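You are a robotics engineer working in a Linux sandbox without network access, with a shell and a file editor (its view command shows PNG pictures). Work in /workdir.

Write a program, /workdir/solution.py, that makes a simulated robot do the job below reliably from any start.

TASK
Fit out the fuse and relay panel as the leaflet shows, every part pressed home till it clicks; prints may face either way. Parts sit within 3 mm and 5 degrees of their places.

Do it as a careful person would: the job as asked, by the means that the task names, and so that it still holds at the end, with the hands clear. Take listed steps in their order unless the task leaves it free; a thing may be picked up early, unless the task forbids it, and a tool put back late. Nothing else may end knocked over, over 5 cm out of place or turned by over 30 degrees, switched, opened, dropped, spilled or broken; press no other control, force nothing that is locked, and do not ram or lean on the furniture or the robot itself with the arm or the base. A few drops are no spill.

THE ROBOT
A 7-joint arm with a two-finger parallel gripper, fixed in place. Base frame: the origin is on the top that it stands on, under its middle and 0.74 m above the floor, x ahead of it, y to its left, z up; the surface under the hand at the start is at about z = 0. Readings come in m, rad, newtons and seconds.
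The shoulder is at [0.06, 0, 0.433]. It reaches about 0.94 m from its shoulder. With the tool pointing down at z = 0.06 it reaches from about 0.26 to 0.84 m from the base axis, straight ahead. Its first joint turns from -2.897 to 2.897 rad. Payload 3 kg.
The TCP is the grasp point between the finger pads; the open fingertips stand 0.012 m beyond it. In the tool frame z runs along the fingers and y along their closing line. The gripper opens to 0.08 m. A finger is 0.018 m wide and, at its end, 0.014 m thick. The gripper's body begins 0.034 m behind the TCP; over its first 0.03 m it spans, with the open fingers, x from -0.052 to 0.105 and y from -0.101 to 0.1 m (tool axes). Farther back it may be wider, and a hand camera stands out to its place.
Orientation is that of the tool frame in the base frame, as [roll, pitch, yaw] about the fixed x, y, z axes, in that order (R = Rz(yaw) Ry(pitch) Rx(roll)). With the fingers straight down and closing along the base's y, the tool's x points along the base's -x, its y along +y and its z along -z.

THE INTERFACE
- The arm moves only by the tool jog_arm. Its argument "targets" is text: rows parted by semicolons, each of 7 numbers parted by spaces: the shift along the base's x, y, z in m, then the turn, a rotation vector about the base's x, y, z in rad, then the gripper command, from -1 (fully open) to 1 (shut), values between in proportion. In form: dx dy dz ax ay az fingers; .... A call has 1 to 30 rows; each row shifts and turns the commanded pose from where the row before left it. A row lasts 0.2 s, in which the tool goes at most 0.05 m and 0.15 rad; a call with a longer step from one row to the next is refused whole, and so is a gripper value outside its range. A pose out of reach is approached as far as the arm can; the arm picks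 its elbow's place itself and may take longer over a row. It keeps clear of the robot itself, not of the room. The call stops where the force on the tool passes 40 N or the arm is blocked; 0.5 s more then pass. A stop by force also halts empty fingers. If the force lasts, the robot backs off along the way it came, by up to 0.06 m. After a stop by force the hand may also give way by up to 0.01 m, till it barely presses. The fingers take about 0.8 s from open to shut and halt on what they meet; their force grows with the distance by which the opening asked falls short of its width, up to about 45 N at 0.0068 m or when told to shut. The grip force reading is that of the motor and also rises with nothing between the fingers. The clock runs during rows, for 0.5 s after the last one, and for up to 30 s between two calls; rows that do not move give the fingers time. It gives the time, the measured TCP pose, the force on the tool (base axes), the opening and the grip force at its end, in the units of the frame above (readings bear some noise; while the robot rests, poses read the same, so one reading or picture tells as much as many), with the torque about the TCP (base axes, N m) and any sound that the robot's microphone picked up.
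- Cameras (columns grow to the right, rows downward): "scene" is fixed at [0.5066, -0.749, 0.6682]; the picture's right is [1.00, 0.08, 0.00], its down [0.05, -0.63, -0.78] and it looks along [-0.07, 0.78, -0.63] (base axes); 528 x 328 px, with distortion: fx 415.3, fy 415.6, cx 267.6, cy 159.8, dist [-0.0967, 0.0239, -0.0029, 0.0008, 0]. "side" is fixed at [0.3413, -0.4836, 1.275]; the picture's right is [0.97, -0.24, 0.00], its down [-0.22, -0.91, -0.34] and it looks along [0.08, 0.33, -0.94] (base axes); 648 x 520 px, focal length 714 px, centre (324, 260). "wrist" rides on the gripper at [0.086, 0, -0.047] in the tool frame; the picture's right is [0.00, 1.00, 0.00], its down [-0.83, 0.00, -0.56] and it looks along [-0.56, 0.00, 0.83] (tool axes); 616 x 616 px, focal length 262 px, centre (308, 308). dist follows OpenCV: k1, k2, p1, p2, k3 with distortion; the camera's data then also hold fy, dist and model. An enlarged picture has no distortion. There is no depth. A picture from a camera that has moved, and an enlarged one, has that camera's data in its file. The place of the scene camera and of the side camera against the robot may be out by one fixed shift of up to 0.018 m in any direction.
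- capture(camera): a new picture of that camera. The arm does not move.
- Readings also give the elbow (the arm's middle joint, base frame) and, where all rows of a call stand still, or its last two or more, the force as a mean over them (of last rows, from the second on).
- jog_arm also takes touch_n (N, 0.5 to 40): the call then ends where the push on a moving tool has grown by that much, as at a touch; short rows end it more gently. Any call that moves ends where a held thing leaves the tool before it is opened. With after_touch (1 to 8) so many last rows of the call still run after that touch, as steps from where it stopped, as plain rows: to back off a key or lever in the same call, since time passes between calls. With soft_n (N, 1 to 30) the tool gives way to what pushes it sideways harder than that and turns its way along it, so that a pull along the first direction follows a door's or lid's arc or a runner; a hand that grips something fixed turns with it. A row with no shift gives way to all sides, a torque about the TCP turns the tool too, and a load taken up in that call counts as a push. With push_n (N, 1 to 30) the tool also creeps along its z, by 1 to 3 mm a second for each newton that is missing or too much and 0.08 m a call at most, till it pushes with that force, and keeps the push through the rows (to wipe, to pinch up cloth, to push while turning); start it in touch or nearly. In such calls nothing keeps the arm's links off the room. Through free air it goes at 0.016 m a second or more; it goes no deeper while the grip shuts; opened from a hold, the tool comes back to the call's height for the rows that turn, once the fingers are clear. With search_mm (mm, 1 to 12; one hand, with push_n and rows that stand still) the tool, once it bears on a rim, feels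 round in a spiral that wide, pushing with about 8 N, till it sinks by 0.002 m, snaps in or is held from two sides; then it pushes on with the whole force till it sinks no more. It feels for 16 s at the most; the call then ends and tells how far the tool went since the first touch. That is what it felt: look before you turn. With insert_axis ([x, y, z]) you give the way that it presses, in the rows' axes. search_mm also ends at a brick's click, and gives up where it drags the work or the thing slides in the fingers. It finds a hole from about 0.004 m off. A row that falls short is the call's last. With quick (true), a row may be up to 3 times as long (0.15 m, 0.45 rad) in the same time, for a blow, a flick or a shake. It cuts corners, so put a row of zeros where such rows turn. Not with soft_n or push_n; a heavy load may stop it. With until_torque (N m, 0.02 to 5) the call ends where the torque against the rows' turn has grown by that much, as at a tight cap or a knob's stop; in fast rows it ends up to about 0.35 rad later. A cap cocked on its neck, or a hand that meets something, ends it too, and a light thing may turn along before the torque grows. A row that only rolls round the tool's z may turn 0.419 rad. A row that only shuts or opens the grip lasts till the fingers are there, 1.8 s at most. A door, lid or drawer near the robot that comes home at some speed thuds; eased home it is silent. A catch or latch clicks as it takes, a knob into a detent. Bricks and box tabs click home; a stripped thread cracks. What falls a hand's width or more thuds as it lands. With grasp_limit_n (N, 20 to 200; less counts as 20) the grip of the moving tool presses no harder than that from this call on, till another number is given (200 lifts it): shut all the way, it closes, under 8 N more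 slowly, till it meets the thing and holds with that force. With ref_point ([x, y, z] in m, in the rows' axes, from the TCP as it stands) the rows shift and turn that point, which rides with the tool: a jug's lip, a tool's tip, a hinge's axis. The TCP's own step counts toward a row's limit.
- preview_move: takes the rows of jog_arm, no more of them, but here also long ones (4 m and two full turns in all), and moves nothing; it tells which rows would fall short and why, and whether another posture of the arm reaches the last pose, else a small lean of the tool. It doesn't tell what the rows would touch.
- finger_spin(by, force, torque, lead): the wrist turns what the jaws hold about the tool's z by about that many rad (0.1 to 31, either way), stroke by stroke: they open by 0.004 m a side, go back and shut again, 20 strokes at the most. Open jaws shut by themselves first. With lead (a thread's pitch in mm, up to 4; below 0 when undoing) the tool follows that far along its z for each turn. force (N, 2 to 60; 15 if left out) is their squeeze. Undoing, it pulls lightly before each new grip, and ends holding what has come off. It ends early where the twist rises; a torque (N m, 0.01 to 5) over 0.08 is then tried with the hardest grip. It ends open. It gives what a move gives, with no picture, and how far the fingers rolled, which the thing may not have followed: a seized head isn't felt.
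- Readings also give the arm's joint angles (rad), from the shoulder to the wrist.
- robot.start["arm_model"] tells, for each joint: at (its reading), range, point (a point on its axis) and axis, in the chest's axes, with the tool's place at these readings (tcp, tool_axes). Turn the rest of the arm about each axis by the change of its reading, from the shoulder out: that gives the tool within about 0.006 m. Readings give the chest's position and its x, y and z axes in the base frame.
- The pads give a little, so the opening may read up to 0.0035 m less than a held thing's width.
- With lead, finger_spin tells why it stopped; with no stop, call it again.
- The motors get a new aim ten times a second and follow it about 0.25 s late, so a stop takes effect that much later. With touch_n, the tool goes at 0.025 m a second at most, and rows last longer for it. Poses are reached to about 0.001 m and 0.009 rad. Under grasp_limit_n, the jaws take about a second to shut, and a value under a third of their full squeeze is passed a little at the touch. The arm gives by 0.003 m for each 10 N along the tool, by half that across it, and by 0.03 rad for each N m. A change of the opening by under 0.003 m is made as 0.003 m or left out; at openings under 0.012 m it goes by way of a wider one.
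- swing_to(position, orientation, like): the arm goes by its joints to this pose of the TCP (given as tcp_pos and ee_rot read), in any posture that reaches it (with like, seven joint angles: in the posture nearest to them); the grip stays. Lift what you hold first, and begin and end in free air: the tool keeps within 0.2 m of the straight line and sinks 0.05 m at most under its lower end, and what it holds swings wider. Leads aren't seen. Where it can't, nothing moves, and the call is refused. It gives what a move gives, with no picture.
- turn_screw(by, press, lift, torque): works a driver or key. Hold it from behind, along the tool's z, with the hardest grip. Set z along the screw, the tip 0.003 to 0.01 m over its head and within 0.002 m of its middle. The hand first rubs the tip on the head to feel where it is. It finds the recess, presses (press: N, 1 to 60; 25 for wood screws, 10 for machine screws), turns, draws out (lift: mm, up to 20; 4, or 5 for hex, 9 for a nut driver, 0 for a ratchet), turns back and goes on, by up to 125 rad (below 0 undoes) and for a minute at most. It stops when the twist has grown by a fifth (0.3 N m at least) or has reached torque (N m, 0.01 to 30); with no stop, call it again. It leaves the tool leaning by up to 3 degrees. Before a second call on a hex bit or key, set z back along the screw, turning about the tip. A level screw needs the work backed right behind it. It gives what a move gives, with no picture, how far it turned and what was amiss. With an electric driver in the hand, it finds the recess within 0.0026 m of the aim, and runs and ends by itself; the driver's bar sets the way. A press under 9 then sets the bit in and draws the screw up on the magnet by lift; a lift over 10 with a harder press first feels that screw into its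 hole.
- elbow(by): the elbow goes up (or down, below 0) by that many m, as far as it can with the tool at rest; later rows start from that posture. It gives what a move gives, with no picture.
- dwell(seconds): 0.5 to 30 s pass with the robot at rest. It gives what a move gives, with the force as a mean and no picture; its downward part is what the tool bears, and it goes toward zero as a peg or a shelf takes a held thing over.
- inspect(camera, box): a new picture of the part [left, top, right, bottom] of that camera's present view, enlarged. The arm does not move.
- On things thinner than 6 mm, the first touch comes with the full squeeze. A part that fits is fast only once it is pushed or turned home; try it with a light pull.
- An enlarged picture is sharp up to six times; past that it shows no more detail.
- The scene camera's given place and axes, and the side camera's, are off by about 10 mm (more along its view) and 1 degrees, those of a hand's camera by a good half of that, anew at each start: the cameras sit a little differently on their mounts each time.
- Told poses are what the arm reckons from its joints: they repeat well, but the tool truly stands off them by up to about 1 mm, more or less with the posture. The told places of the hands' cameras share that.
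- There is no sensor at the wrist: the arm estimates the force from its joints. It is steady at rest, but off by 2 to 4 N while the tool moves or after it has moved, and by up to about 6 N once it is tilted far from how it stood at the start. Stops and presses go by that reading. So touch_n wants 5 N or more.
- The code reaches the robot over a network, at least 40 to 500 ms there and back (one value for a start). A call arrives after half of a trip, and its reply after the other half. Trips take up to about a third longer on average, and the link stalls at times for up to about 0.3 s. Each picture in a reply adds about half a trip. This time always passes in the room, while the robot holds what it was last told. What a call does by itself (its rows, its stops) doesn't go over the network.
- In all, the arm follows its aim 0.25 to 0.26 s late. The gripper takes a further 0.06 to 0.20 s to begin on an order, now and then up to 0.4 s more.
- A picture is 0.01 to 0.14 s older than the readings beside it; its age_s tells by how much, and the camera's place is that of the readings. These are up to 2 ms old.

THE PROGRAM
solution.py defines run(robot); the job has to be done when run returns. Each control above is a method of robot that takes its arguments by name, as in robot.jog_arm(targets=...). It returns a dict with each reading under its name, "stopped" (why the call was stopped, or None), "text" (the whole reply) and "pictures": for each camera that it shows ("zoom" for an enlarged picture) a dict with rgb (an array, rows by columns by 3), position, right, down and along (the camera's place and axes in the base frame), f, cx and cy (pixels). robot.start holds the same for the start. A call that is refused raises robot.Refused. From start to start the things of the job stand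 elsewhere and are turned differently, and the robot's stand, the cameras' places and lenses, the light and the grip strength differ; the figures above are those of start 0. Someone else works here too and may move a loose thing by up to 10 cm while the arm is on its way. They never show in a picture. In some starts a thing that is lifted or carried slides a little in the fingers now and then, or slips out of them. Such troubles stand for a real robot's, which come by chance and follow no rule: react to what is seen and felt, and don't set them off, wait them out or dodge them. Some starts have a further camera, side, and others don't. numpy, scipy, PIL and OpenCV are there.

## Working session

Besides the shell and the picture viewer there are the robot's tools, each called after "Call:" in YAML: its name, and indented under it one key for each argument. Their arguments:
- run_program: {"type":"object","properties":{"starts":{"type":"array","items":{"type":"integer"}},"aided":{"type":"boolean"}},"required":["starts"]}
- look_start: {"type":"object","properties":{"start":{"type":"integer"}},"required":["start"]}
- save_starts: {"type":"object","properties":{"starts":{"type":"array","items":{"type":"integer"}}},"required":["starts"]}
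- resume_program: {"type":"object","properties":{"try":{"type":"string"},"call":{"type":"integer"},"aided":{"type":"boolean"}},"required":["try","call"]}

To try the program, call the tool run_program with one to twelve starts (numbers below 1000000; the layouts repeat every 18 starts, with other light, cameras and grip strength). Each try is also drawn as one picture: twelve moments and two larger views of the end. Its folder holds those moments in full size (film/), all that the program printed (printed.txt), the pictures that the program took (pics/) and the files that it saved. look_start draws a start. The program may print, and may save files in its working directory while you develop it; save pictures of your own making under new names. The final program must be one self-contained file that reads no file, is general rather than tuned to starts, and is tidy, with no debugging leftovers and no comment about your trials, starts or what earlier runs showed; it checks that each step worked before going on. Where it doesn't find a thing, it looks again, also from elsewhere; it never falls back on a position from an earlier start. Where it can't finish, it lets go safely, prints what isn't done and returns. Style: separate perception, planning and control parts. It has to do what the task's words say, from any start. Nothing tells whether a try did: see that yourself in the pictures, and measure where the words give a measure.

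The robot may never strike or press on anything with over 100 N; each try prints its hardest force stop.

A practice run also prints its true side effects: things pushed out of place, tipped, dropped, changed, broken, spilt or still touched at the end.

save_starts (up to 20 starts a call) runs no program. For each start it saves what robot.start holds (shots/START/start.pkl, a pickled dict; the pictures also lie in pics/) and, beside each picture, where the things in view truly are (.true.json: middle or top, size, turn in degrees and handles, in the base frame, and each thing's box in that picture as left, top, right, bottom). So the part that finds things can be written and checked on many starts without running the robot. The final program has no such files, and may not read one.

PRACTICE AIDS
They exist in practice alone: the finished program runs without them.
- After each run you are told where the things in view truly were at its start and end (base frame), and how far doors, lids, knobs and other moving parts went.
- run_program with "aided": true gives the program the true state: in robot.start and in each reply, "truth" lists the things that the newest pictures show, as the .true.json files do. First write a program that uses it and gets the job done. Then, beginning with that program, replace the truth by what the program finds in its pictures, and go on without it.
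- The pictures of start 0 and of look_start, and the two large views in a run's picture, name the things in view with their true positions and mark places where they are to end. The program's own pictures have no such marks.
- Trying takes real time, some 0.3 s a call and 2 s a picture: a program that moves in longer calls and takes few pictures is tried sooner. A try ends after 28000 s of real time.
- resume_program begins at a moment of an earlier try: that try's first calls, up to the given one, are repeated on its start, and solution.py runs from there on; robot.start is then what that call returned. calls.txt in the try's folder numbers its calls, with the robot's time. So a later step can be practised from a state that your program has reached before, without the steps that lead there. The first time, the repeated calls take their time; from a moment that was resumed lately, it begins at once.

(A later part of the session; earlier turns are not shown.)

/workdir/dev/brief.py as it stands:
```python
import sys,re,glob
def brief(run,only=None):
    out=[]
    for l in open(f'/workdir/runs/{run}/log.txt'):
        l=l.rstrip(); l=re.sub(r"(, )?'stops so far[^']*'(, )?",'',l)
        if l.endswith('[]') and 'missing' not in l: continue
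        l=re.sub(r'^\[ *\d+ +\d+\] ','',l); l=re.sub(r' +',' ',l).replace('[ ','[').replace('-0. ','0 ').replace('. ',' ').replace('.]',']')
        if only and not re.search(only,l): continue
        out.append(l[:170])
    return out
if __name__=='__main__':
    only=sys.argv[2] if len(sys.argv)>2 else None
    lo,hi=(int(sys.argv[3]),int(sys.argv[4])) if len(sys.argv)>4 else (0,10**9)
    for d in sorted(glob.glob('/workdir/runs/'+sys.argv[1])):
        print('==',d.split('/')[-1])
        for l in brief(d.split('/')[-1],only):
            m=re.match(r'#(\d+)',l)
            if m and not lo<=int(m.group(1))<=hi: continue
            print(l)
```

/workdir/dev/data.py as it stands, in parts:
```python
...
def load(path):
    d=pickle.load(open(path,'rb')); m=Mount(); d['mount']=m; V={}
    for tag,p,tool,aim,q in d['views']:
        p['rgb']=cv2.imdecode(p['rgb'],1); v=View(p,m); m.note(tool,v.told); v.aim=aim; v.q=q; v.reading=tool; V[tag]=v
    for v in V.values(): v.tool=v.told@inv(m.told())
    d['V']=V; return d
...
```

Call:
run_program:
  starts: [78,79,80,81,82,83,84,105]
  aided: true

```text
start 78: the program ran to its end; ended at 1311 s after 769 calls; force stops 2, the hardest at 40 N; side effects: none; picture: runs/036_start78/film.png
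truly, at the start (base frame, m): five amp fuse middle [0.346, 0.255, 0.002], turned 12.0 degrees; ten amp fuse middle [0.3, -0.001, 0.002], turned -56.0 degrees; twenty amp fuse middle [0.392, 0.182, 0.002], turned 159.0 degrees; fifteen amp fuse middle [0.488, 0.11, 0.002], turned 7.0 degrees; seven and a half amp fuse middle [0.432, 0.042, 0.006], turned 142.0 degrees; thirty amp fuse middle [0.365, -0.09, 0.002], turned 78.0 degrees; starter relay middle [0.744, -0.341, 0.01], turned -68.0 degrees; lamp relay middle [0.569, -0.188, 0.013], turned 83.0 degrees; flasher unit middle [0.551, -0.254, 0.013], turned -126.0 degrees; ignition unit middle [0.679, -0.078, 0.011], turned -138.0 degrees; diode block middle [0.551, -0.381, 0.007], turned 161.0 degrees; test port bung middle [0.651, -0.391, 0.009], turned 31.0 degrees; fuse cover middle [0.578, 0.004, 0.015], turned 144.0 degrees; leaflet middle [0.632, 0.201, 0.133], turned -47.0 degrees; relay parts board middle [0.665, -0.24, 0.01], turned -45.0 degrees; fuse parts board middle [0.325, 0.099, 0.009], turned -45.0 degrees
truly, at the end (base frame, m): five amp fuse middle [0.449, -0.014, 0.04], turned 135.0 degrees; ten amp fuse middle [0.462, -0.027, 0.039], turned 135.0 degrees; twenty amp fuse middle [0.476, -0.04, 0.039], turned 135.0 degrees; fifteen amp fuse middle [0.489, -0.054, 0.04], turned -45.0 degrees; seven and a half amp fuse middle [0.503, -0.067, 0.039], turned -45.0 degrees; thirty amp fuse middle [0.516, -0.081, 0.04], turned -45.0 degrees; starter relay middle [0.485, 0.021, 0.044], turned -45.0 degrees; lamp relay middle [0.512, -0.006, 0.044], turned -45.0 degrees; flasher unit middle [0.54, -0.034, 0.047], turned -44.0 degrees; ignition unit middle [0.578, -0.071, 0.051], turned 135.0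 degrees; diode block middle [0.539, -0.1, 0.043], turned 135.0 degrees; test port bung middle [0.558, -0.12, 0.036], turned -78.0 degrees; fuse cover middle [0.482, -0.048, 0.044], turned 135.0 degrees; relay parts board middle [0.665, -0.24, 0.01], turned -45.0 degrees; leaflet middle [0.632, 0.201, 0.133], turned -47.0 degrees; fuse parts board middle [0.325, 0.099, 0.009], turned -45.0 degrees
Every part is pressed home.

start 79: the program ran to its end; ended at 1497 s after 826 calls; force stops 1, the hardest at 40 N; side effects: none; picture: runs/036_start79/film.png
truly, at the start (base frame, m): five amp fuse middle [0.526, 0.414, 0.002], turned -141.0 degrees; ten amp fuse middle [0.433, 0.178, 0.002], turned 3.0 degrees; twenty amp fuse middle [0.148, 0.227, 0.002], turned 147.0 degrees; fifteen amp fuse middle [0.382, 0.093, 0.002], turned -152.0 degrees; seven and a half amp fuse middle [0.31, 0.286, 0.01], turned 37.0 degrees; thirty amp fuse middle [0.234, 0.462, 0.002], turned -136.0 degrees; starter relay middle [0.704, 0.115, 0.014], turned -176.0 degrees; lamp relay middle [0.574, 0.415, 0.01], turned -177.0 degrees; flasher unit middle [0.75, 0.419, 0.013], turned 97.0 degrees; ignition unit middle [0.744, 0.343, 0.023], turned -98.0 degrees; diode block middle [0.858, 0.237, 0.013], turned 66.0 degrees; test port bung middle [0.814, 0.364, 0.009], turned -122.0 degrees; fuse cover middle [0.386, 0.467, 0.01], turned 173.0 degrees; fuse parts board middle [0.271, 0.302, 0.009], turned 1.0 degrees; freeze spray can middle [0.0, 0.66, 0.103], turned 8.0 degrees; leaflet middle [0.451, 0.618, 0.133], turned 0.0 degrees
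truly, at the end (base frame, m): five amp fuse middle [0.427, 0.308, 0.04], turned 180.0 degrees; ten amp fuse middle [0.446, 0.307, 0.04], turned 180.0 degrees; twenty amp fuse middle [0.465, 0.308, 0.039], turned -180.0 degrees; fifteen amp fuse middle [0.484, 0.307, 0.04], turned 0.0 degrees; seven and a half amp fuse middle [0.503, 0.308, 0.039], turned 0.0 degrees; thirty amp fuse middle [0.522, 0.308, 0.039], turned 0.0 degrees; starter relay middle [0.428, 0.358, 0.044], turned 180.0 degrees; lamp relay middle [0.466, 0.358, 0.044], turned 0.0 degrees; flasher unit middle [0.506, 0.358, 0.047], turned 0.0 degrees; ignition unit middle [0.559, 0.358, 0.051], turned -180.0 degrees; diode block middle [0.552, 0.31, 0.043], turned -179.0 degrees; test port bung middle [0.579, 0.31, 0.037], turned 94.0 degrees; fuse cover middle [0.475, 0.307, 0.044], turned -180.0 degrees; relay parts board middle [0.762, 0.221, 0.01], turned 31.0 degrees; leaflet middle [0.451, 0.618, 0.133], turned 0.0 degrees; fuse parts board middle [0.271, 0.302, 0.009], turned 1.0 degrees
Every part is pressed home.

start 80: the program ran to its end; ended at 1580 s after 799 calls; force stops 1, the hardest at 40 N; side effects: none; picture: runs/036_start80/film.png
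truly, at the start (base frame, m): five amp fuse middle [0.248, -0.047, 0.002], turned 94.0 degrees; ten amp fuse middle [0.158, -0.337, 0.002], turned -160.0 degrees; twenty amp fuse middle [0.066, -0.268, 0.002], turned -65.0 degrees; fifteen amp fuse middle [0.129, -0.416, 0.002], turned -116.0 degrees; seven and a half amp fuse middle [0.37, -0.279, 0.002], turned -19.0 degrees; thirty amp fuse middle [0.116, -0.319, 0.002], turned 104.0 degrees; starter relay middle [0.371, -0.718, 0.01], turned -127.0 degrees; lamp relay middle [0.177, -0.541, 0.015], turned -172.0 degrees; flasher unit middle [0.258, -0.687, 0.017], turned -22.0 degrees; ignition unit middle [0.243, -0.794, 0.011], turned 80.0 degrees; diode block middle [0.167, -0.738, 0.007], turned 117.0 degrees; test port bung middle [0.169, -0.489, 0.009], turned 117.0 degrees; fuse cover middle [0.421, -0.138, 0.01], turned 118.0 degrees; relay parts board middle [0.145, -0.637, 0.01], turned -55.0 degrees
truly, at the end (base frame, m): five amp fuse middle [0.257, -0.327, 0.04], turned 90.0 degrees; ten amp fuse middle [0.256, -0.346, 0.04], turned 90.0 degrees; twenty amp fuse middle [0.257, -0.365, 0.04], turned 90.0 degrees; fifteen amp fuse middle [0.257, -0.384, 0.04], turned -90.0 degrees; seven and a half amp fuse middle [0.257, -0.403, 0.04], turned -90.0 degrees; thirty amp fuse middle [0.258, -0.422, 0.04], turned -90.0 degrees; starter relay middle [0.308, -0.328, 0.044], turned 90.0 degrees; lamp relay middle [0.308, -0.367, 0.044], turned 90.0 degrees; flasher unit middle [0.308, -0.406, 0.047], turned -90.0 degrees; ignition unit middle [0.308, -0.459, 0.051], turned 90.0 degrees; diode block middle [0.26, -0.452, 0.043], turned 90.0 degrees; test port bung middle [0.26, -0.479, 0.036],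 turned -109.0 degrees; fuse cover middle [0.257, -0.374, 0.044], turned 90.0 degrees; relay parts board middle [0.145, -0.637, 0.01], turned -55.0 degrees; leaflet middle [0.54, -0.449, 0.133], turned -90.0 degrees; fuse parts board middle [0.25, -0.16, 0.009], turned -90.0 degrees
Every part is pressed home.

start 81: the program ran to its end; ended at 1392 s after 801 calls; force stops 2, the hardest at 40 N; side effects: none; picture: runs/036_start81/film.png
truly, at the start (base frame, m): five amp fuse middle [0.422, -0.004, 0.002], turned -57.0 degrees; ten amp fuse middle [0.315, -0.155, 0.002], turned 98.0 degrees; twenty amp fuse middle [0.42, -0.246, 0.002], turned -71.0 degrees; fifteen amp fuse middle [0.293, -0.076, 0.002], turned 143.0 degrees; seven and a half amp fuse middle [0.463, 0.031, 0.002], turned 38.0 degrees; thirty amp fuse middle [0.533, -0.036, 0.01], turned 21.0 degrees; starter relay middle [0.732, -0.307, 0.018], turned 69.0 degrees; lamp relay middle [0.518, -0.234, 0.01], turned -147.0 degrees; flasher unit middle [0.762, -0.262, 0.017], turned 119.0 degrees; ignition unit middle [0.45, -0.189, 0.015], turned 176.0 degrees; diode block middle [0.598, -0.1, 0.01], turned 128.0 degrees; test port bung middle [0.636, -0.449, 0.009], turned -64.0 degrees; fuse cover middle [0.296, 0.201, 0.016], turned 107.0 degrees; leaflet middle [0.636, 0.103, 0.133], turned -54.0 degrees; fuse parts board middle [0.324, 0.073, 0.009], turned -45.0 degrees; freeze spray can middle [0.396, 0.467, 0.103], turned -37.0 degrees
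truly, at the end (base frame, m): five amp fuse middle [0.449, -0.085, 0.04], turned 135.0 degrees; ten amp fuse middle [0.462, -0.098, 0.04], turned 135.0 degrees; twenty amp fuse middle [0.476, -0.111, 0.04], turned 135.0 degrees; fifteen amp fuse middle [0.488, -0.125, 0.04], turned -45.0 degrees; seven and a half amp fuse middle [0.502, -0.138, 0.04], turned -45.0 degrees; thirty amp fuse middle [0.516, -0.151, 0.039], turned -45.0 degrees; starter relay middle [0.485, -0.05, 0.044], turned 135.0 degrees; lamp relay middle [0.512, -0.077, 0.044], turned 136.0 degrees; flasher unit middle [0.54, -0.105, 0.047], turned -45.0 degrees; ignition unit middle [0.578, -0.142, 0.051], turned 134.0 degrees; diode block middle [0.539, -0.171, 0.043], turned 134.0 degrees; test port bung middle [0.558, -0.19, 0.036], turned -57.0 degrees; fuse cover middle [0.482, -0.118, 0.044], turned -45.0 degrees; relay parts board middle [0.706, -0.34, 0.01], turned -34.0 degrees; leaflet middle [0.636, 0.103, 0.133], turned -54.0 degrees; fuse parts board middle [0.324, 0.073, 0.009], turned -45.0 degrees
Every part is pressed home.

start 82: the program ran to its end; ended at 1240 s after 714 calls; force stops 2, the hardest at 40 N; side effects: none; picture: runs/036_start82/film.png
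truly, at the start (base frame, m): five amp fuse middle [0.536, 0.254, 0.002], turned -152.0 degrees; ten amp fuse middle [0.392, 0.333, 0.01], turned -79.0 degrees; twenty amp fuse middle [0.246, 0.301, 0.01], turned -157.0 degrees; fifteen amp fuse middle [0.304, 0.372, 0.002], turned -147.0 degrees; seven and a half amp fuse middle [0.294, 0.317, 0.01], turned -37.0 degrees; thirty amp fuse middle [0.469, 0.4, 0.006], turned 88.0 degrees; starter relay middle [0.684, 0.286, 0.01], turned 38.0 degrees; lamp relay middle [0.82, 0.181, 0.018], turned -142.0 degrees; flasher unit middle [0.882, 0.161, 0.021], turned -36.0 degrees; ignition unit middle [0.464, 0.209, 0.011], turned 75.0 degrees; diode block middle [0.74, 0.385, 0.007], turned -111.0 degrees; test port bung middle [0.564, 0.444, 0.009], turned 75.0 degrees; fuse cover middle [0.59, 0.164, 0.01], turned -127.0 degrees; fuse parts board middle [0.318, 0.272, 0.009], turned 0.0 degrees; leaflet middle [0.549, 0.603, 0.133], turned 6.0 degrees
truly, at the end (base frame, m): five amp fuse middle [0.477, 0.307, 0.04], turned 180.0 degrees; ten amp fuse middle [0.496, 0.307, 0.04], turned 180.0 degrees; twenty amp fuse middle [0.515, 0.307, 0.04], turned -180.0 degrees; fifteen amp fuse middle [0.534, 0.307, 0.04], turned 0.0 degrees; seven and a half amp fuse middle [0.553, 0.308, 0.039], turned 0.0 degrees; thirty amp fuse middle [0.572, 0.307, 0.04], turned 0.0 degrees; starter relay middle [0.478, 0.358, 0.044], turned -180.0 degrees; lamp relay middle [0.516, 0.358, 0.044], turned 0.0 degrees; flasher unit middle [0.556, 0.358, 0.047], turned 0.0 degrees; ignition unit middle [0.609, 0.358, 0.051], turned 180.0 degrees; diode block middle [0.602, 0.31, 0.043], turned -179.0 degrees; test port bung middle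 [0.629, 0.31, 0.036], turned -42.0 degrees; fuse cover middle [0.524, 0.307, 0.044], turned -180.0 degrees; relay parts board middle [0.794, 0.211, 0.01], turned 5.0 degrees; leaflet middle [0.549, 0.603, 0.133], turned 6.0 degrees; fuse parts board middle [0.318, 0.272, 0.009], turned 0.0 degrees
Every part is pressed home.

start 83: the program ran to its end; ended at 2019 s after 1036 calls; force stops 4, the hardest at 43 N; side effects: none; picture: runs/036_start83/film.png
truly, at the start (base frame, m): five amp fuse middle [0.593, 0.395, 0.002], turned -62.0 degrees; ten amp fuse middle [0.286, 0.174, 0.002], turned -103.0 degrees; twenty amp fuse middle [0.408, 0.386, 0.002], turned -16.0 degrees; fifteen amp fuse middle [0.158, 0.323, 0.01], turned -63.0 degrees; seven and a half amp fuse middle [0.583, 0.13, 0.002], turned 127.0 degrees; thirty amp fuse middle [0.547, 0.4, 0.002], turned -88.0 degrees; starter relay middle [0.607, 0.361, 0.012], turned 28.0 degrees; lamp relay middle [0.522, 0.136, 0.01], turned -37.0 degrees; flasher unit middle [0.818, 0.274, 0.013], turned 119.0 degrees; ignition unit middle [0.666, 0.119, 0.011], turned -124.0 degrees; diode block middle [0.668, 0.005, 0.007], turned -29.0 degrees; test port bung middle [0.683, 0.348, 0.009], turned 14.0 degrees; fuse cover middle [0.224, 0.403, 0.015], turned 153.0 degrees; relay parts board middle [0.712, 0.238, 0.01], turned 0.0 degrees
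truly, at the end (base frame, m): five amp fuse middle [0.427, 0.257, 0.04], turned 180.0 degrees; ten amp fuse middle [0.446, 0.256, 0.04], turned 180.0 degrees; twenty amp fuse middle [0.465, 0.258, 0.04], turned 180.0 degrees; fifteen amp fuse middle [0.484, 0.258, 0.04], turned 0.0 degrees; seven and a half amp fuse middle [0.503, 0.257, 0.04], turned 0.0 degrees; thirty amp fuse middle [0.522, 0.257, 0.04], turned 0.0 degrees; starter relay middle [0.429, 0.308, 0.044], turned 180.0 degrees; lamp relay middle [0.467, 0.308, 0.044], turned 0.0 degrees; flasher unit middle [0.504, 0.308, 0.052], turned 0.0 degrees; ignition unit middle [0.559, 0.308, 0.051], turned 180.0 degrees; diode block middle [0.552, 0.26, 0.043], turned -178.0 degrees; test port bung middle [0.579, 0.26, 0.037], turned -18.0 degrees; fuse cover middle [0.475, 0.257, 0.044], turned 180.0 degrees; relay parts board middle [0.712, 0.238, 0.01], turned 0.0 degrees; leaflet middle [0.527, 0.552, 0.133], turned 5.0 degrees; fuse parts board middle [0.232, 0.309, 0.009], turned -8.0 degrees
Every part is pressed home.

start 84: the program ran to its end; ended at 1467 s after 771 calls; force stops 1, the hardest at 40 N; side effects: none; picture: runs/036_start84/film.png
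truly, at the start (base frame, m): five amp fuse middle [0.198, -0.29, 0.002], turned 30.0 degrees; ten amp fuse middle [0.47, -0.134, 0.002], turned 54.0 degrees; twenty amp fuse middle [0.416, -0.357, 0.002], turned 177.0 degrees; fifteen amp fuse middle [0.2, -0.202, 0.002], turned -78.0 degrees; seven and a half amp fuse middle [0.41, -0.097, 0.002], turned -78.0 degrees; thirty amp fuse middle [0.439, -0.268, 0.002], turned -117.0 degrees; starter relay middle [0.363, -0.685, 0.018], turned 81.0 degrees; lamp relay middle [0.27, -0.541, 0.01], turned 66.0 degrees; flasher unit middle [0.17, -0.386, 0.013], turned -59.0 degrees; ignition unit middle [0.225, -0.417, 0.011], turned 77.0 degrees; diode block middle [0.44, -0.654, 0.007], turned 27.0 degrees; test port bung middle [0.165, -0.706, 0.009], turned 41.0 degrees; fuse cover middle [0.31, -0.04, 0.015], turned -134.0 degrees; leaflet middle [0.601, -0.412, 0.133], turned -95.0 degrees; fuse parts board middle [0.3, -0.16, 0.009], turned -90.0 degrees
truly, at the end (base frame, m): five amp fuse middle [0.307, -0.327, 0.04], turned 90.0 degrees; ten amp fuse middle [0.307, -0.346, 0.04], turned 90.0 degrees; twenty amp fuse middle [0.307, -0.365, 0.04], turned -90.0 degrees; fifteen amp fuse middle [0.307, -0.384, 0.04], turned -90.0 degrees; seven and a half amp fuse middle [0.307, -0.403, 0.04], turned -90.0 degrees; thirty amp fuse middle [0.308, -0.422, 0.039], turned -90.0 degrees; starter relay middle [0.358, -0.328, 0.044], turned -90.0 degrees; lamp relay middle [0.358, -0.366, 0.044], turned -90.0 degrees; flasher unit middle [0.358, -0.406, 0.047], turned -90.0 degrees; ignition unit middle [0.358, -0.459, 0.051], turned 90.0 degrees; diode block middle [0.31, -0.452, 0.043], turned 89.0 degrees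; test port bung middle [0.31, -0.479, 0.036], turned -151.0 degrees; fuse cover middle [0.307, -0.374, 0.044], turned 90.0 degrees; relay parts board middle [0.309, -0.657, 0.01], turned -105.0 degrees; leaflet middle [0.601, -0.412, 0.133], turned -95.0 degrees; fuse parts board middle [0.3, -0.16, 0.009], turned -90.0 degrees
Every part is pressed home.

start 105: the program ran to its end; ended at 1142 s after 667 calls; force stops 0; side effects: none; picture: runs/036_start105/film.png
truly, at the start (base frame, m): five amp fuse middle [0.632, 0.588, 0.01], turned -161.0 degrees; ten amp fuse middle [0.789, 0.365, 0.002], turned -70.0 degrees; twenty amp fuse middle [0.322, 0.332, 0.002], turned -103.0 degrees; fifteen amp fuse middle [0.7, 0.394, 0.002], turned 169.0 degrees; seven and a half amp fuse middle [0.373, 0.407, 0.002], turned 2.0 degrees; thirty amp fuse middle [0.634, 0.455, 0.002], turned -170.0 degrees; starter relay middle [0.439, 0.166, 0.015], turned -16.0 degrees; lamp relay middle [0.407, 0.128, 0.01], turned 18.0 degrees; flasher unit middle [0.306, 0.124, 0.018], turned -47.0 degrees; ignition unit middle [0.225, 0.28, 0.016], turned -45.0 degrees; diode block middle [0.375, 0.32, 0.007], turned -159.0 degrees; test port bung middle [0.591, 0.271, 0.008], turned 49.0 degrees; fuse cover middle [0.58, 0.516, 0.018], turned -156.0 degrees; leaflet middle [0.624, 0.032, 0.133], turned -133.0 degrees; relay parts board middle [0.24, 0.176, 0.01], turned -137.0 degrees
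truly, at the end (base frame, m): five amp fuse middle [0.517, 0.364, 0.04], turned 45.0 degrees; ten amp fuse middle [0.503, 0.351, 0.04], turned 45.0 degrees; twenty amp fuse middle [0.49, 0.337, 0.04], turned 45.0 degrees; fifteen amp fuse middle [0.477, 0.324, 0.04], turned -135.0 degrees; seven and a half amp fuse middle [0.463, 0.311, 0.04], turned -135.0 degrees; thirty amp fuse middle [0.45, 0.297, 0.04], turned -135.0 degrees; starter relay middle [0.552, 0.328, 0.044], turned -135.0 degrees; lamp relay middle [0.525, 0.301, 0.044], turned 45.0 degrees; flasher unit middle [0.496, 0.273, 0.047], turned 45.0 degrees; ignition unit middle [0.459, 0.235, 0.051], turned -135.0 degrees; diode block middle [0.43, 0.274, 0.043], turned -135.0 degrees; test port bung middle [0.411, 0.255, 0.037], turned -153.0 degrees; fuse cover middle [0.483, 0.331, 0.044], turned -134.0 degrees; relay parts board middle [0.24, 0.176, 0.01], turned -137.0 degrees; leaflet middle [0.624, 0.032, 0.133], turned -133.0 degrees; fuse parts board middle [0.561, 0.557, 0.009], turned -156.0 degrees
Every part is pressed home.
```

```bash
cd /workdir; python3 dev/brief.py 'runs/036_start83' 'TROUBLE|DONE|take |press|enter|push|DOUBT|stock|slide|stop' | cut -c1-220 | head -120
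```

```text
(no output)
```

View /workdir/runs/036_start83/film.png

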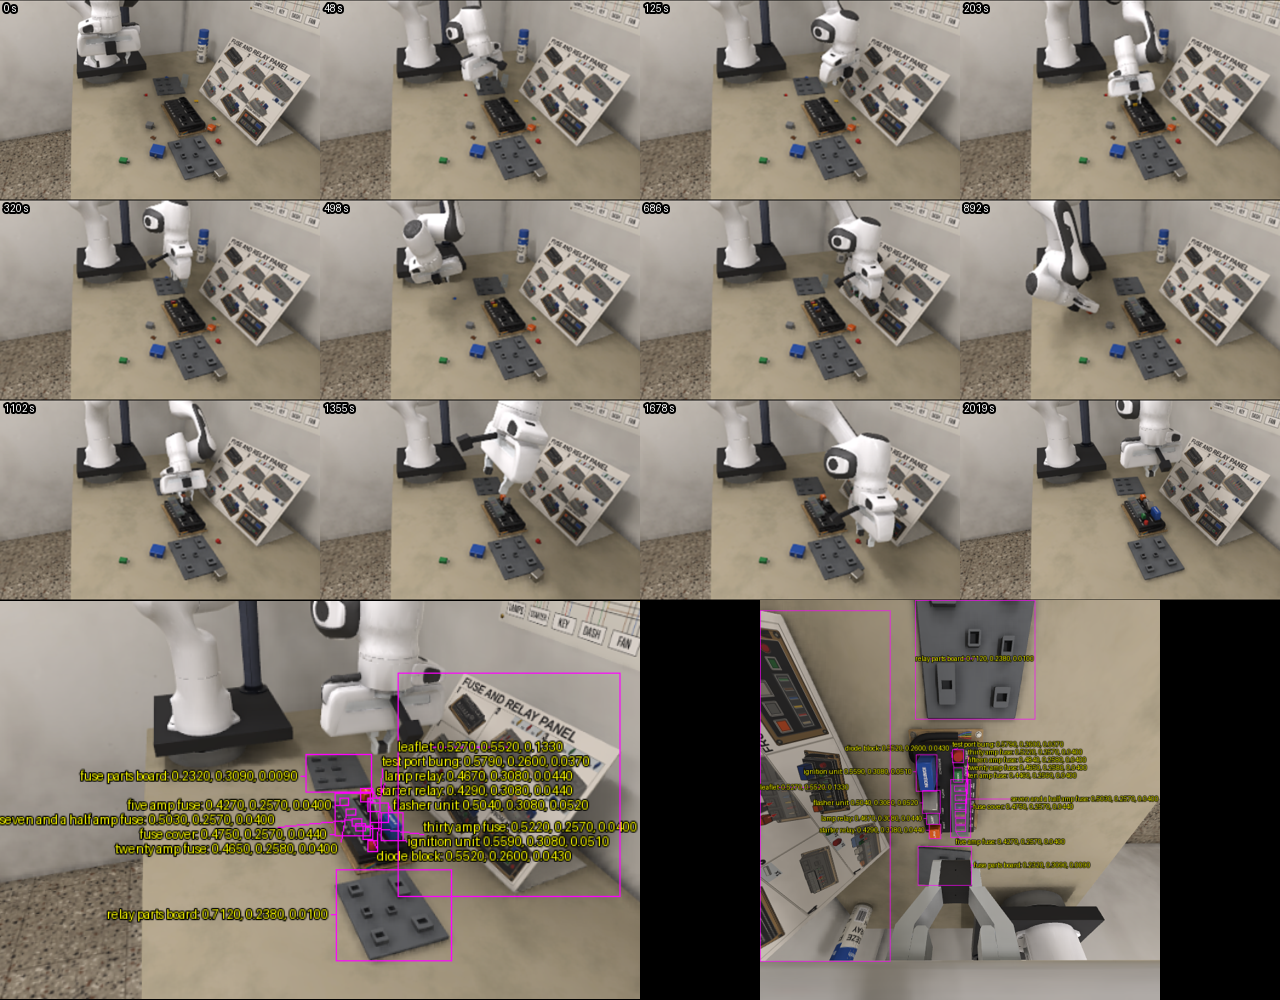

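```bash
cd /workdir; cat dev/brief.py; cat dev/calls.sh; grep -E 'TROUBLE|DONE|take |press|enter|push|DOUBT|stock|slide|stop' runs/036_start83/log.txt | cut -c1-220 | tail -70
```

```text
import sys,re,glob
def brief(run,only=None):
    out=[]
    for l in open(f'/workdir/runs/{run}/log.txt'):
        l=l.rstrip(); l=re.sub(r"(, )?'stops so far[^']*'(, )?",'',l)
        if l.endswith('[]') and 'missing' not in l: continue
        l=re.sub(r'^\[ *\d+ +\d+\] ','',l); l=re.sub(r' +',' ',l).replace('[ ','[').replace('-0. ','0 ').replace('. ',' ').replace('.]',']')
        if only and not re.search(only,l): continue
        out.append(l[:170])
    return out
if __name__=='__main__':
    only=sys.argv[2] if len(sys.argv)>2 else None
    lo,hi=(int(sys.argv[3]),int(sys.argv[4])) if len(sys.argv)>4 else (0,10**9)
    for d in sorted(glob.glob('/workdir/runs/'+sys.argv[1])):
        print('==',d.split('/')[-1])
        for l in brief(d.split('/')[-1],only):
            m=re.match(r'#(\d+)',l)
            if m and not lo<=int(m.group(1))<=hi: continue
            print(l)
#!/bin/bash
awk -v a=$2 -v b=$3 '$1>=a && $1<=b' /workdir/runs/$1/calls2.txt | sed "s/stopped in row \([0-9]*\): the force on the tool changed by as much as was asked; the commanded pose now lies on the row.s line, as far along as the tool got/STOP \1/; s/-\?0\.000000/0/g; s/'targets': //; s/jog_arm //; s/'mean force: [^']*'//" | sed "s/'stops so far[^']*'//; s/stopped in row \([0-9]*\): the force on the tool passed[^']*/FORCE \1/" | cut -c1-${4:-230}
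[ 734   43] #275 DONE 15 A fuse
[ 734   43] #275  press 0.0 F15c
[ 751   44] #283 take 7.5 A fuse move cost 1.9 lean 0->0 closing [-1. -0. -0.] [ 0.  10.5  5.4]
[ 808   45] #304 take 7.5 A fuse FIT cost 3.1 lean 52->36 closing [ 1.  0. -0.] [ 0.  12.7 13. ]
[ 860   46] #320  enter [-0.6 -0.3  0.8] F11
[ 880   46] #327 DONE 7.5 A fuse
[ 880   46] #327  press -0.4 F15c
[ 899   47] #335 take 30 A fuse move cost 1.9 lean 0->0 closing [1. 0. 0.] [ 0.  10.4  6.9]
[ 960   48] #359 take 30 A fuse FIT cost 3.4 lean 52->36 closing [1. 0. 0.] [ 0.  12.6 14.5]
[1007   49] #375  enter [-0.  -0.9  0.9] F11
[1024   49] #382 DONE 30 A fuse
[1024   49] #382  press -0.4 F16c
[1040   51] #392 take fuse cover FIT cost 0.7 lean 8->3 closing [-0. -1. -0.] [-0.2  0.  13.7]
[1077   51] #406  enter [ 0.6  0.4 -1.1] F9
[1090   51] #413 DONE fuse cover
[1090   51] #413  press -1.2 F16c
[1104   53] #421 take starter relay move cost 2.0 lean 1->22 closing [1. 0. 0.] [ 0.   9.9 -0.1]
[1156   55] #443 take starter relay FIT cost 1.0 lean 52->38 closing [1. 0. 0.] [ 0.   5.3 21.5]
[1196   55] #458 jog_arm ['the tool went since the first touch: [0.001, 0.0001, -0.0052]', 'stopped in row 1: it sank and bears again, or is held from two sides; the commanded pose is now the measured o']
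[1198   55] #459  enter ![0.4 0.3 4.9] F1 S[ 0.4 -0.7 -0.3] F2 [ 0.3 -0.7 -0.3] F10
[1215   55] #467 DONE starter relay
[1215   55] #467  press -1.5 F13c
[1231   57] #476 take lamp relay move cost 4.5 lean 52->23 closing [-0. -0. -1.] [2.  7.5 9.5]
[1272   58] #498 take lamp relay FIT cost 0.9 lean 44->46 closing [-0. -1.  0.] [ 3.7  0.  21. ]
[1309   58] #514  start TROUBLE the lamp relay slid in the fingers
[1349   60] #532 take lamp relay FIT cost 2.1 lean 52->38 closing [ 0. -1.  0.] [ 3.3  0.  21.5]
[1400   60] #549 jog_arm ['the tool went since the first touch: [-0.001, -0.0009, -0.0054]', 'stopped in row 1: it sank and bears again, or is held from two sides; the commanded pose is now the measured o']
[1401   60] #550  enter ![-0.1  0.6  2.7] F3 S[-1.2 -0.4 -2.8] F0 [-1.2 -0.4 -2.8] F2
[1405   60] #552 jog_arm ['stopped in row 5: the held thing left the tool; the commanded pose is now the measured one']
[1420   60] #559 jog_arm ['stopped in row 15: the force on the tool passed its limit at 42 N (the readings are from after the stop); the ']
[1433   60] #562 jog_arm ['stopped in row 17: the force on the tool passed its limit at 43 N (the readings are from after the stop); the ']
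[1435   60] #563  press TROUBLE the lamp relay did not go home
[1435   60] #563  press !13.1 F4 !11.6 F-0 !12.8 F4 !12.7 F7 !12.7 F7
[1452   65] #571 slide lamp relay lean 0 [130.  20.   0.]
[1561   83] #624 stock 2 missing [] off ['lamp relay']
[1594   85] #634 take lamp relay move cost 4.1 lean 31->38 closing [-0. -0. -1.] [-6.   2.3  9.5]
[1610   85] #642  take TROUBLE the fingers did not close on the lamp relay
[1723  107] #703 stock 2 missing [] off []
[1744  109] #711 take lamp relay move cost 0.9 lean 0->0 closing [0. 1. 0.] [-13.    0.   14.5]
[1755  109] #717  reach_down TROUBLE the fingers met something beside the lamp relay
[1777  115] #727 slide lamp relay lean 0 [-50.  20.   0.]
[1876  135] #784 stock 2 missing [] off ['lamp relay']
[1946  141] #817 take lamp relay move cost 8.6 lean 30->30 closing [-1. -0. -0.] [ 0.   7.9 10. ]
[1991  143] #837 take lamp relay FIT cost 3.9 lean 44->46 closing [1. 0. 0.] [ 0.   5.7 38.5]
[2026  143] #851  enter [ 0.6 -0.6 -0.8] F8
[2041  143] #859 DONE lamp relay
[2041  143] #859  press -1.6 F13c
[2058  145] #869 take flasher unit move cost 3.5 lean 15->15 closing [0. 0. 1.] [-6.9  4.5 12.5]
[2102  146] #890 take flasher unit FIT cost 0.8 lean 52->38 closing [-0.  1.  0.] [-2.3  0.  21.5]
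[2138  146] #905  enter [ 0.  -0.4 -2.2] F2
[2142  146] #907 jog_arm ['stopped in row 4: the force on the tool passed its limit at 40 N (the readings are from after the stop); the c']
[2143  146] #908 jog_arm ['stopped in row 4: the held thing left the tool; the commanded pose is now the measured one']
[2153  146] #912 jog_arm ['stopped in row 15: the force on the tool passed its limit at 40 N (the readings are from after the stop); the ']
[2164  146] #915 DONE flasher unit
[2164  146] #915  press !6.6 F-0 0.3 F12 -0.4 F14
[2179  148] #923 take ignition unit FIT cost 1.0 lean 44->46 closing [1. 0. 0.] [ 0.   4.7 32. ]
[2224  148] #938  enter [ 0.3  0.2 -3.4] F0
[2245  148] #948 DONE ignition unit
[2245  148] #948  press -0.6 F13 -0.7 F18 -1.4 F20c
[2258  149] #955 take diode block FIT cost 2.5 lean 44->46 closing [ 1. -0.  0.] [ 0.   9.2 30.5]
[2295  149] #972 jog_arm ['the tool went since the first touch: [0.0003, 0.0016, -0.0063]', 'stopped in row 1: it sank and bears again, or is held from two sides; the commanded pose is now the measured o']
[2296  149] #973  enter ![ 0.3 -0.6  4.4] F1 S[ 2.  -1.  -1.8] F4 [ 1.9 -1.  -2.2] F7
[2310  149] #982 DONE diode block
[2310  149] #982  press -0.5 F15 -1.4 F19c
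[2324  151] #990 take test port bung move cost 1.8 lean 0->0 closing [1. 0. 0.] [0.  6.5 5.8]
[2368  152] #1012 take test port bung FIT cost 2.8 lean 52->38 closing [ 1.  0. -0.] [ 0.   6.8 15.8]
[2402  152] #1027  enter [ 0.4 -0.5  0.7] F12
[2404  152] #1028  push [ 0.6 -0.5 -0.1] F8c [-0.3 -2.8  8.1]
[2415  152] #1035 DONE test port bung
[2415  152] #1035  press -1.9 F9c
```

```bash
cd /workdir; python3 dev/brief.py '036_start83' '.' 860 950 | cut -c1-200; bash dev/calls.sh 036_start83 900 917 330
```

```text
== 036_start83
#869 examine flasher unit True 0.28 [318.1 -15 13 ] [-1 0 0] err [-0.5 -0.1 0.5] tilt 90/90
#869 take flasher unit move cost 3.5 lean 15->15 closing [0 0 1] [-6.9 4.5 12.5]
#874 sight 0.38 [-0.6 -0.1 0 ] 0.0
#875 down 0.0 [0 0.4 -0.7 0 0 0.2]
#877 took 42.5 of 43.0
#883 set down [100 -200 13]
#890 examine flasher unit True 0.24 [100.4 -199.7 13 ] [-1 0 0] err [-0.1 0 0.5] tilt 90/90
#890 take flasher unit FIT cost 0.8 lean 52->38 closing [0 1 0] [-2.3 0 21.5]
#895 sight 0.35 [0.2 0.2 0 ] 0.4
#896 down -0.5 [-1.2 -0.2 0.3 0 0.2 0 ]
#898 took 25.6 of 26.0
#902 panel [0 0 0 0 0 0]
#904 held False [-2.3 0.1 -0.5] [0.1 4.6 0.1] err [-0.4 -0.2 -0.3] tilt 0/0
#905 enter [0 -0.4 -2.2] F2
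#907 jog_arm ['stopped in row 4: the force on the tool passed its limit at 40 N (the readings are from after the stop); the c']
#908 jog_arm ['stopped in row 4: the held thing left the tool; the commanded pose is now the measured one']
#912 jog_arm ['stopped in row 15: the force on the tool passed its limit at 40 N (the readings are from after the stop); the ']
#915 DONE flasher unit
#915 press !6.6 F-0 0.3 F12 -0.4 F14
#923 examine ignition unit True 0.49 [161.9 -158.7 11 ] [0 1 0] err [0.1 -0.3 0.5] tilt 90/90
#923 take ignition unit FIT cost 1.0 lean 44->46 closing [1 0 0] [0 4.7 32 ]
#928 sight 0.90 [-0.3 0.2 0 ] -0.2
#929 down -0.7 [-0.6 0.1 1 -0.1 -0.2 0 ]
#931 took 45.7 of 46.0
#935 panel [0 0 0 0 0 0]
#937 held False [0 -2.1 0.9] [4.2 0 0.3] err [0 0.8 0.1] tilt 0/0
#938 enter [0.3 0.2 -3.4] F0
#948 DONE ignition unit
#948 press -0.6 F13 -0.7 F18 -1.4 F20c
end 1036 492324
900 1737.0 swing_to {} [0.5823, 0.1523, 0.1468] [2.5, -0.115, -0.368] F [-0.4, -2.0, -0.4] w 0.0256 31.2 q [0.497, 0.665, -0.075, 1.892, -0.529, 1.073, -1.934] [0.52, 0.67, -0.1, 1.89, -0.52, 1.07, -1.95] []
901 1739.3 swing_to {} [0.5085, 0.3076, 0.1718] [-3.142, 0.665, 0.005] F [0.6, -3.4, -1.7] w 0.0256 31.1 q [0.45, 0.703, 0.058, 1.721, 0.272, 1.325, -2.789] [0.48, 0.7, 0.02, 1.72, 0.3, 1.33, -2.8] []
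903 1741.8 {'-0.000228 0 -0.013901 0.000001 -0.000686 0 1.000000 x5'} [0.5072, 0.3074, 0.1019] [3.14, 0.665, 0.003] F [-0.2, -2.2, 0.3] w 0.0256 31.2 q [0.442, 0.846, 0.072, 1.679, 0.262, 1.227, -2.806] 0 []
905 1746.8 {'0 0 -0.004571 0 0 0 1.000000 x17', 'touch_n': 16} [0.5072, 0.308, 0.0603] [3.14, 0.656, 0.002] F [-2.5, -3.1, 2.2] w 0.0256 31.0 q [0.459, 0.937, 0.058, 1.635, 0.274, 1.175, -2.822] 0 []
906 1748.5 {'0 0 0 0 0 0 0.250000 x1', 'grasp_limit_n': 200} [0.5071, 0.3081, 0.059] [3.141, 0.658, 0.003] F [-0.1, -0.5, -0.7] w 0.031 18.7 q [0.459, 0.941, 0.058, 1.634, 0.274, 1.173, -2.824] 0 []
907 1750.2 {'0 0 0.005000 0 0 0 0.250000 x7'} [0.5066, 0.3082, 0.0597] [3.14, 0.651, 0.0] F [0.3, -1.4, -0.3] w 0.031 18.7 q [0.457, 0.934, 0.061, 1.644, 0.271, 1.162, -2.819] 0 ['FORCE 4']
908 1751.9 {'0 0 0.005000 0 0 0 0.250000 x7'} [0.5064, 0.3081, 0.092] [-3.142, 0.651, -0.002] F [0.3, -2.4, -0.7] w 0.0299 0.1 q [0.447, 0.859, 0.07, 1.684, 0.267, 1.196, -2.806] 0 ['stopped in row 4: the held thing left the tool; the commanded pose is now the measured one']
909 1753.4 {'0 0 0 0 0 0 1.000000 x1', 'grasp_limit_n': 200} [0.506, 0.311, 0.0977] [-3.136, 0.655, 0.004] F [-6.3, 2.0, 14.3] w 0.0 24.8 q [0.449, 0.852, 0.073, 1.682, 0.269, 1.206, -2.806] 0 []
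910 1755.4 swing_to {} [0.5063, 0.308, 0.1931] [-3.141, -0.002, 0.0] F [1.0, -0.1, -0.5] w 0.0 24.5 q [0.604, 0.384, 0.0, 2.25, -0.003, 0.508, -2.536] [0.6, 0.38, 0.0, 2.25, -0.0, 0.51, -2.54] []
911 1757.3 {'0 0 -0.016300 0 0 0 1.000000 x5'} [0.5064, 0.3081, 0.112] [3.141, 0.0, 0.0] F [-1.0, -1.6, 1.4] w 0.0 24.0 q [0.588, 0.586, 0.014, 2.199, -0.021, 0.356, -2.522] 0 []
912 1761.2 {'0 0 -0.004375 0 0 0 1.000000 x20', 'touch_n': 36} [0.5084, 0.31, 0.0881] [-3.136, -0.007, -0.002] F [1.4, -1.0, -0.1] w 0.0 0.1 q [0.583, 0.654, 0.017, 2.171, -0.031, 0.309, -2.512] 0 ['FORCE 15']
913 1764.9 {'0 0 0 0 0 0 1.000000 x14', 'touch_n': 36} [0.5132, 0.3078, 0.0818] [-3.135, -0.014, 0.002] F [13.9, -1.3, 12.4] w 0.0 0.2 q [0.576, 0.674, 0.016, 2.159, -0.04, 0.291, -2.517] 0 []
914 1766.6 {'0 0 0 0 0 0 1.000000 x3', 'touch_n': 36} [0.5139, 0.3079, 0.0811] [-3.135, -0.015, 0.002] F [14.0, -1.6, 14.3] w 0.0 0.0 q [0.576, 0.677, 0.016, 2.157, -0.042, 0.291, -2.517] 0 []
915 1769.2 {'0 0 0.005000 0 0 0 1.000000 x8'} [0.505, 0.3071, 0.1927] [-3.14, 0.0, 0.005] F [0.5, -1.9, -0.2] w 0.0 0.0 q [0.569, 0.382, 0.033, 2.255, -0.023, 0.504, -2.527] 0 []
916 1771.2 swing_to {} [0.6639, 0.1074, 0.171] [-3.056, 0.223, -0.503] F [-0.7, 0.1, 0.8] w 0.0 0.1 q [0.117, 0.63, 0.021, 1.852, 0.262, 0.806, -2.69] [0.12, 0.63, 0.02, 1.85, 0.26, 0.81, -2.69] []
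```

```bash
cd /workdir; ls runs/036_start83 | grep -E 'shot_(8[6-9]|9|10)'; ls runs/036_start83/film runs/036_start83/pics | head -40; ls runs/036_start83/pics | tail -30
```

```text
shot_1012_examine.pkl
shot_1026_held.pkl
shot_106_held.pkl
shot_869_examine.pkl
shot_890_examine.pkl
shot_904_held.pkl
shot_923_examine.pkl
shot_937_held.pkl
shot_955_examine.pkl
shot_970_held.pkl
shot_990_examine.pkl
runs/036_start83/film:
00_0s.png
01_48s.png
02_125s.png
03_203s.png
04_320s.png
05_498s.png
06_686s.png
07_892s.png
08_1102s.png
09_1355s.png
10_1678s.png
11_2019s.png

runs/036_start83/pics:
000_scene.json
000_scene.png
000_side.json
000_side.png
000_wrist.json
000_wrist.png
003_zoom.json
003_zoom.png
006_wrist.json
006_wrist.png
007_zoom.json
007_zoom.png
008_zoom.json
008_zoom.png
009_zoom.json
009_zoom.png
010_zoom.json
010_zoom.png
013_wrist.json
013_wrist.png
014_zoom.json
014_zoom.png
015_zoom.json
015_zoom.png
016_zoom.json
924_zoom.json
924_zoom.png
928_zoom.json
928_zoom.png
931_zoom.json
931_zoom.png
937_zoom.json
937_zoom.png
948_zoom.json
948_zoom.png
951_zoom.json
951_zoom.png
953_zoom.json
953_zoom.png
958_zoom.json
958_zoom.png
965_zoom.json
965_zoom.png
967_zoom.json
967_zoom.png
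981_zoom.json
981_zoom.png
985_zoom.json
985_zoom.png
987_zoom.json
987_zoom.png
992_zoom.json
992_zoom.png
999_zoom.json
999_zoom.png
```

```bash
cd /workdir; bash dev/calls.sh 036_start83 545 556 300 | sed 's/ q \[[^]]*\]//'; echo; bash dev/calls.sh 036_start83 938 941 300 | sed 's/ q \[[^]]*\]//'; bash dev/calls.sh 036_start83 851 854 300 | sed 's/ q \[[^]]*\]//'; grep -h -E 'press ' runs/0{26,27,28,31,32,35,36}_*/log.txt | grep -v TROUBLE | grep -v 'c$' | cut -c1-150; grep -c 'held thing left' runs/0{26,27,28,31,32,35,36}_*/log.txt | grep -v ':0'
```

```text
546 1096.3 {'0.000208 0 -0.014076 -0.000001 0.000288 0 1.000000 x5'} [0.4643, 0.308, 0.101] [3.138, 0.66, -3.14] F [1.0, 0.5, 0.2] w 0.0194 30.7 0 []
548 1101.5 {'0 0 -0.004571 0 0 0 1.000000 x17', 'touch_n': 16} [0.4637, 0.3082, 0.0643] [-3.141, 0.669, -3.14] F [1.5, -0.2, 2.9] w 0.0194 31.3 0 ["STOP 17"]
549 1110.0 {'0 0 0 0 0 0 1.0 x1', 'push_n': 10, 'search_mm': 2.5, 'insert_axis': [0, 0, -1]} [0.4626, 0.3072, 0.0588] [3.119, 0.667, 3.135] F [0.3, 1.5, 0.5] w 0.0194 30.9 0 [, 'the tool went since the first touch: [-0.001, -0.0009, -0.0054]', 's
550 1111.4 {'0 0 0 0 0 0 1.000000 x2', 'touch_n': 16} [0.4626, 0.3072, 0.0588] [3.119, 0.669, 3.135] F [0.0, 1.0, 2.0] w 0.0194 30.8 0 []
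551 1113.0 {'0 0 0 0 0 0 0.400000 x1', 'grasp_limit_n': 200} [0.4626, 0.3077, 0.0579] [3.119, 0.669, 3.135] F [-2.8, 1.5, 2.3] w 0.0248 18.9 0 []
552 1114.7 {'0 0 0.005000 0 0 0 0.400000 x7'} [0.4629, 0.3069, 0.0986] [3.13, 0.665, 3.14] F [1.0, -1.2, 0.3] w 0.0241 0.2 0 ['stopped in row 5: the held thing left the tool; the commanded pose is now the measured one']
553 1116.8 {'0 0 0.005000 0 0 0 0.400000 x6'} [0.4633, 0.307, 0.1718] [3.138, 0.662, 3.14] F [0.6, 0.4, 0.9] w 0.0241 0.2 0 []
554 1118.3 {'0 0 0 0 0 0 1.000000 x1', 'grasp_limit_n': 200} [0.4632, 0.3074, 0.1716] [3.138, 0.663, 3.14] F [0.5, 0.3, 1.1] w 0.0 24.2 0 []
555 1121.5 swing_to {} [0.4652, 0.3319, 0.1383] [3.117, 0.138, -2.114] F [-0.5, -2.0, -0.6] w 0.0 24.2 [1.04, 0.51, -0.27, 2.31, 0.75, 0.28, -0.94] []
556 1123.7 swing_to {} [0.4664, 0.3077, 0.1868] [3.138, 0.002, -1.567] F [-0.7, -1.1, -1.1] w 0.0 24.4 [0.65, 0.33, 0.0, 2.36, -0.0, 0.45, -0.92] []

938 1814.6 {'0 0 -0.004571 0 0 0 1.000000 x17', 'touch_n': 16} [0.5589, 0.3044, 0.0688] [-3.14, 0.806, -1.569] F [0.7, -0.8, 0.4] w 0.0457 31.5 0 []
939 1816.1 {'0 0 0 0 0 0 -0.250000 x1', 'grasp_limit_n': 200} [0.5588, 0.3045, 0.0687] [-3.14, 0.806, -1.569] F [0.2, -0.8, 1.1] w 0.0497 0.1 0 []
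940 1818.5 {'0 0 0.005000 0 0 0 -0.250000 x7'} [0.5584, 0.3028, 0.1829] [-3.14, 0.805, -1.571] F [-0.1, 0.5, 0.5] w 0.0497 0.1 0 []
941 1820.2 {'0 0 0 0 0 0 1.000000 x1', 'grasp_limit_n': 200} [0.5586, 0.3029, 0.1827] [-3.14, 0.806, -1.569] F [0.3, 0.1, 0.4] w 0.0 24.6 0 []
851 1636.0 {'0 0 -0.004571 0 0 0 1.000000 x17', 'touch_n': 16} [0.4666, 0.3039, 0.0785] [3.14, 0.805, -1.572] F [-0.8, -1.7, 7.8] w 0.023 31.1 0 []
852 1637.7 {'0 0 0 0 0 0 0.300000 x1', 'grasp_limit_n': 200} [0.4665, 0.3039, 0.0783] [-3.141, 0.804, -1.574] F [-0.1, -1.4, 1.0] w 0.0281 0.0 0 []
853 1640.0 {'0 0 0.005000 0 0 0 0.300000 x7'} [0.4653, 0.3013, 0.1894] [-3.142, 0.802, -1.573] F [2.1, 0.1, 1.2] w 0.0281 0.0 0 []
854 1641.3 {'0 0 0 0 0 0 1.000000 x1', 'grasp_limit_n': 200} [0.4657, 0.3013, 0.1892] [-3.142, 0.802, -1.573] F [2.1, -0.3, 0.9] w 0.0 24.4 0 []
[ 717   51] #320  press -2.5 F9 -3.4 F8
[ 952   55] #444  press 2.6 F23 2.6 F28 2.5 F33 2.5 F33 2.5 F33
[ 815   53] #403  press 3.0 F25 3.0 F29 3.1 F34 3.1 F34 3.1 F34
[1607   79] #768  press 1.5 F14 1.3 F16 1.1 F20 1.2 F20 1.2 F20
[4557  422] #1934  press -5.3 F4
[4945  450] #2112  press !7.8 F4 !7.9 F5 !7.8 F2 !7.9 F3 !7.8 F7
[1335   58] #511  press 2.5 F25 2.4 F30 2.4 F36 2.4 F36 2.4 F35
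[1423   60] #542  press 1.9 F28 1.8 F33 1.8 F36 1.8 F36 1.8 F36
[1507   62] #574  press 1.4 F23 1.4 F28 1.3 F33 1.3 F33 1.3 F33
[1697   67] #626  press 5.4 F33 5.3 F39 !5.8 F29 !5.9 F1 !5.9 F5
[1684  128] #874  press 2.1 F17 1.8 F19 1.2 F25 1.3 F25 1.3 F26
[1536   61] #588  press !10.1 F3 !10.0 F4 !10.1 F6 !9.7 F6 !9.6 F6
[1715   64] #649  press !9.9 F3 !9.9 F4 !10.1 F8 !9.8 F3 !9.7 F6
[1776  108] #825  press -5.0 F-2
[1435   60] #563  press !13.1 F4 !11.6 F-0 !12.8 F4 !12.7 F7 !12.7 F7
[2164  146] #915  press !6.6 F-0 0.3 F12 -0.4 F14
runs/026_start3/log.txt:1
runs/026_start6/log.txt:2
runs/027_start64/log.txt:3
runs/028_start67/log.txt:2
runs/028_start68/log.txt:7
runs/028_start71/log.txt:3
runs/031_start68/log.txt:1
runs/031_start71/log.txt:1
runs/031_start85/log.txt:2
runs/031_start87/log.txt:2
runs/031_start89/log.txt:1
runs/032_start75/log.txt:2
runs/032_start89/log.txt:4
runs/035_start75/log.txt:2
runs/036_start79/log.txt:1
runs/036_start81/log.txt:1
runs/036_start83/log.txt:2
```

```bash
cd /workdir/dev; cat > t_show.py <<'E'
import pickle,sys,cv2,numpy as np
ims=[]
for f in sys.argv[2:]:
    d=pickle.load(open(f,'rb'))
    im=cv2.imdecode(d['view']['rgb'],1)[...,::-1]
    ims.append(cv2.resize(im,(500,500))); print(f,d['truth'])
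cv2.imwrite(sys.argv[1],np.hstack(ims))
E
ls ../runs/036_start83 | grep -E 'shot_5'; python3 t_show.py /tmp/a.png ../runs/036_start83/shot_547_held.pkl ../runs/036_start83/shot_904_held.pkl ../runs/036_start83/shot_937_held.pkl
```

```text
shot_513_held.pkl
shot_532_examine.pkl
shot_547_held.pkl
shot_571_examine.pkl
shot_587_examine.pkl
../runs/036_start83/shot_547_held.pkl {'name': 'lamp relay', 'centre': [0.467, 0.308, 0.09], 'size': [0.024, 0.02, 0.037], 'yaw': -180.0, 'tilt': 0, 'foot_top_z': [0.071, 0.108]}
../runs/036_start83/shot_904_held.pkl {'name': 'flasher unit', 'centre': [0.506, 0.307, 0.093], 'size': [0.026, 0.026, 0.043], 'yaw': 0.0, 'tilt': 0, 'foot_top_z': [0.071, 0.114]}
../runs/036_start83/shot_937_held.pkl {'name': 'ignition unit', 'centre': [0.559, 0.307, 0.097], 'size': [0.046, 0.022, 0.051], 'yaw': 180.0, 'tilt': 0, 'foot_top_z': [0.071, 0.122]}
```

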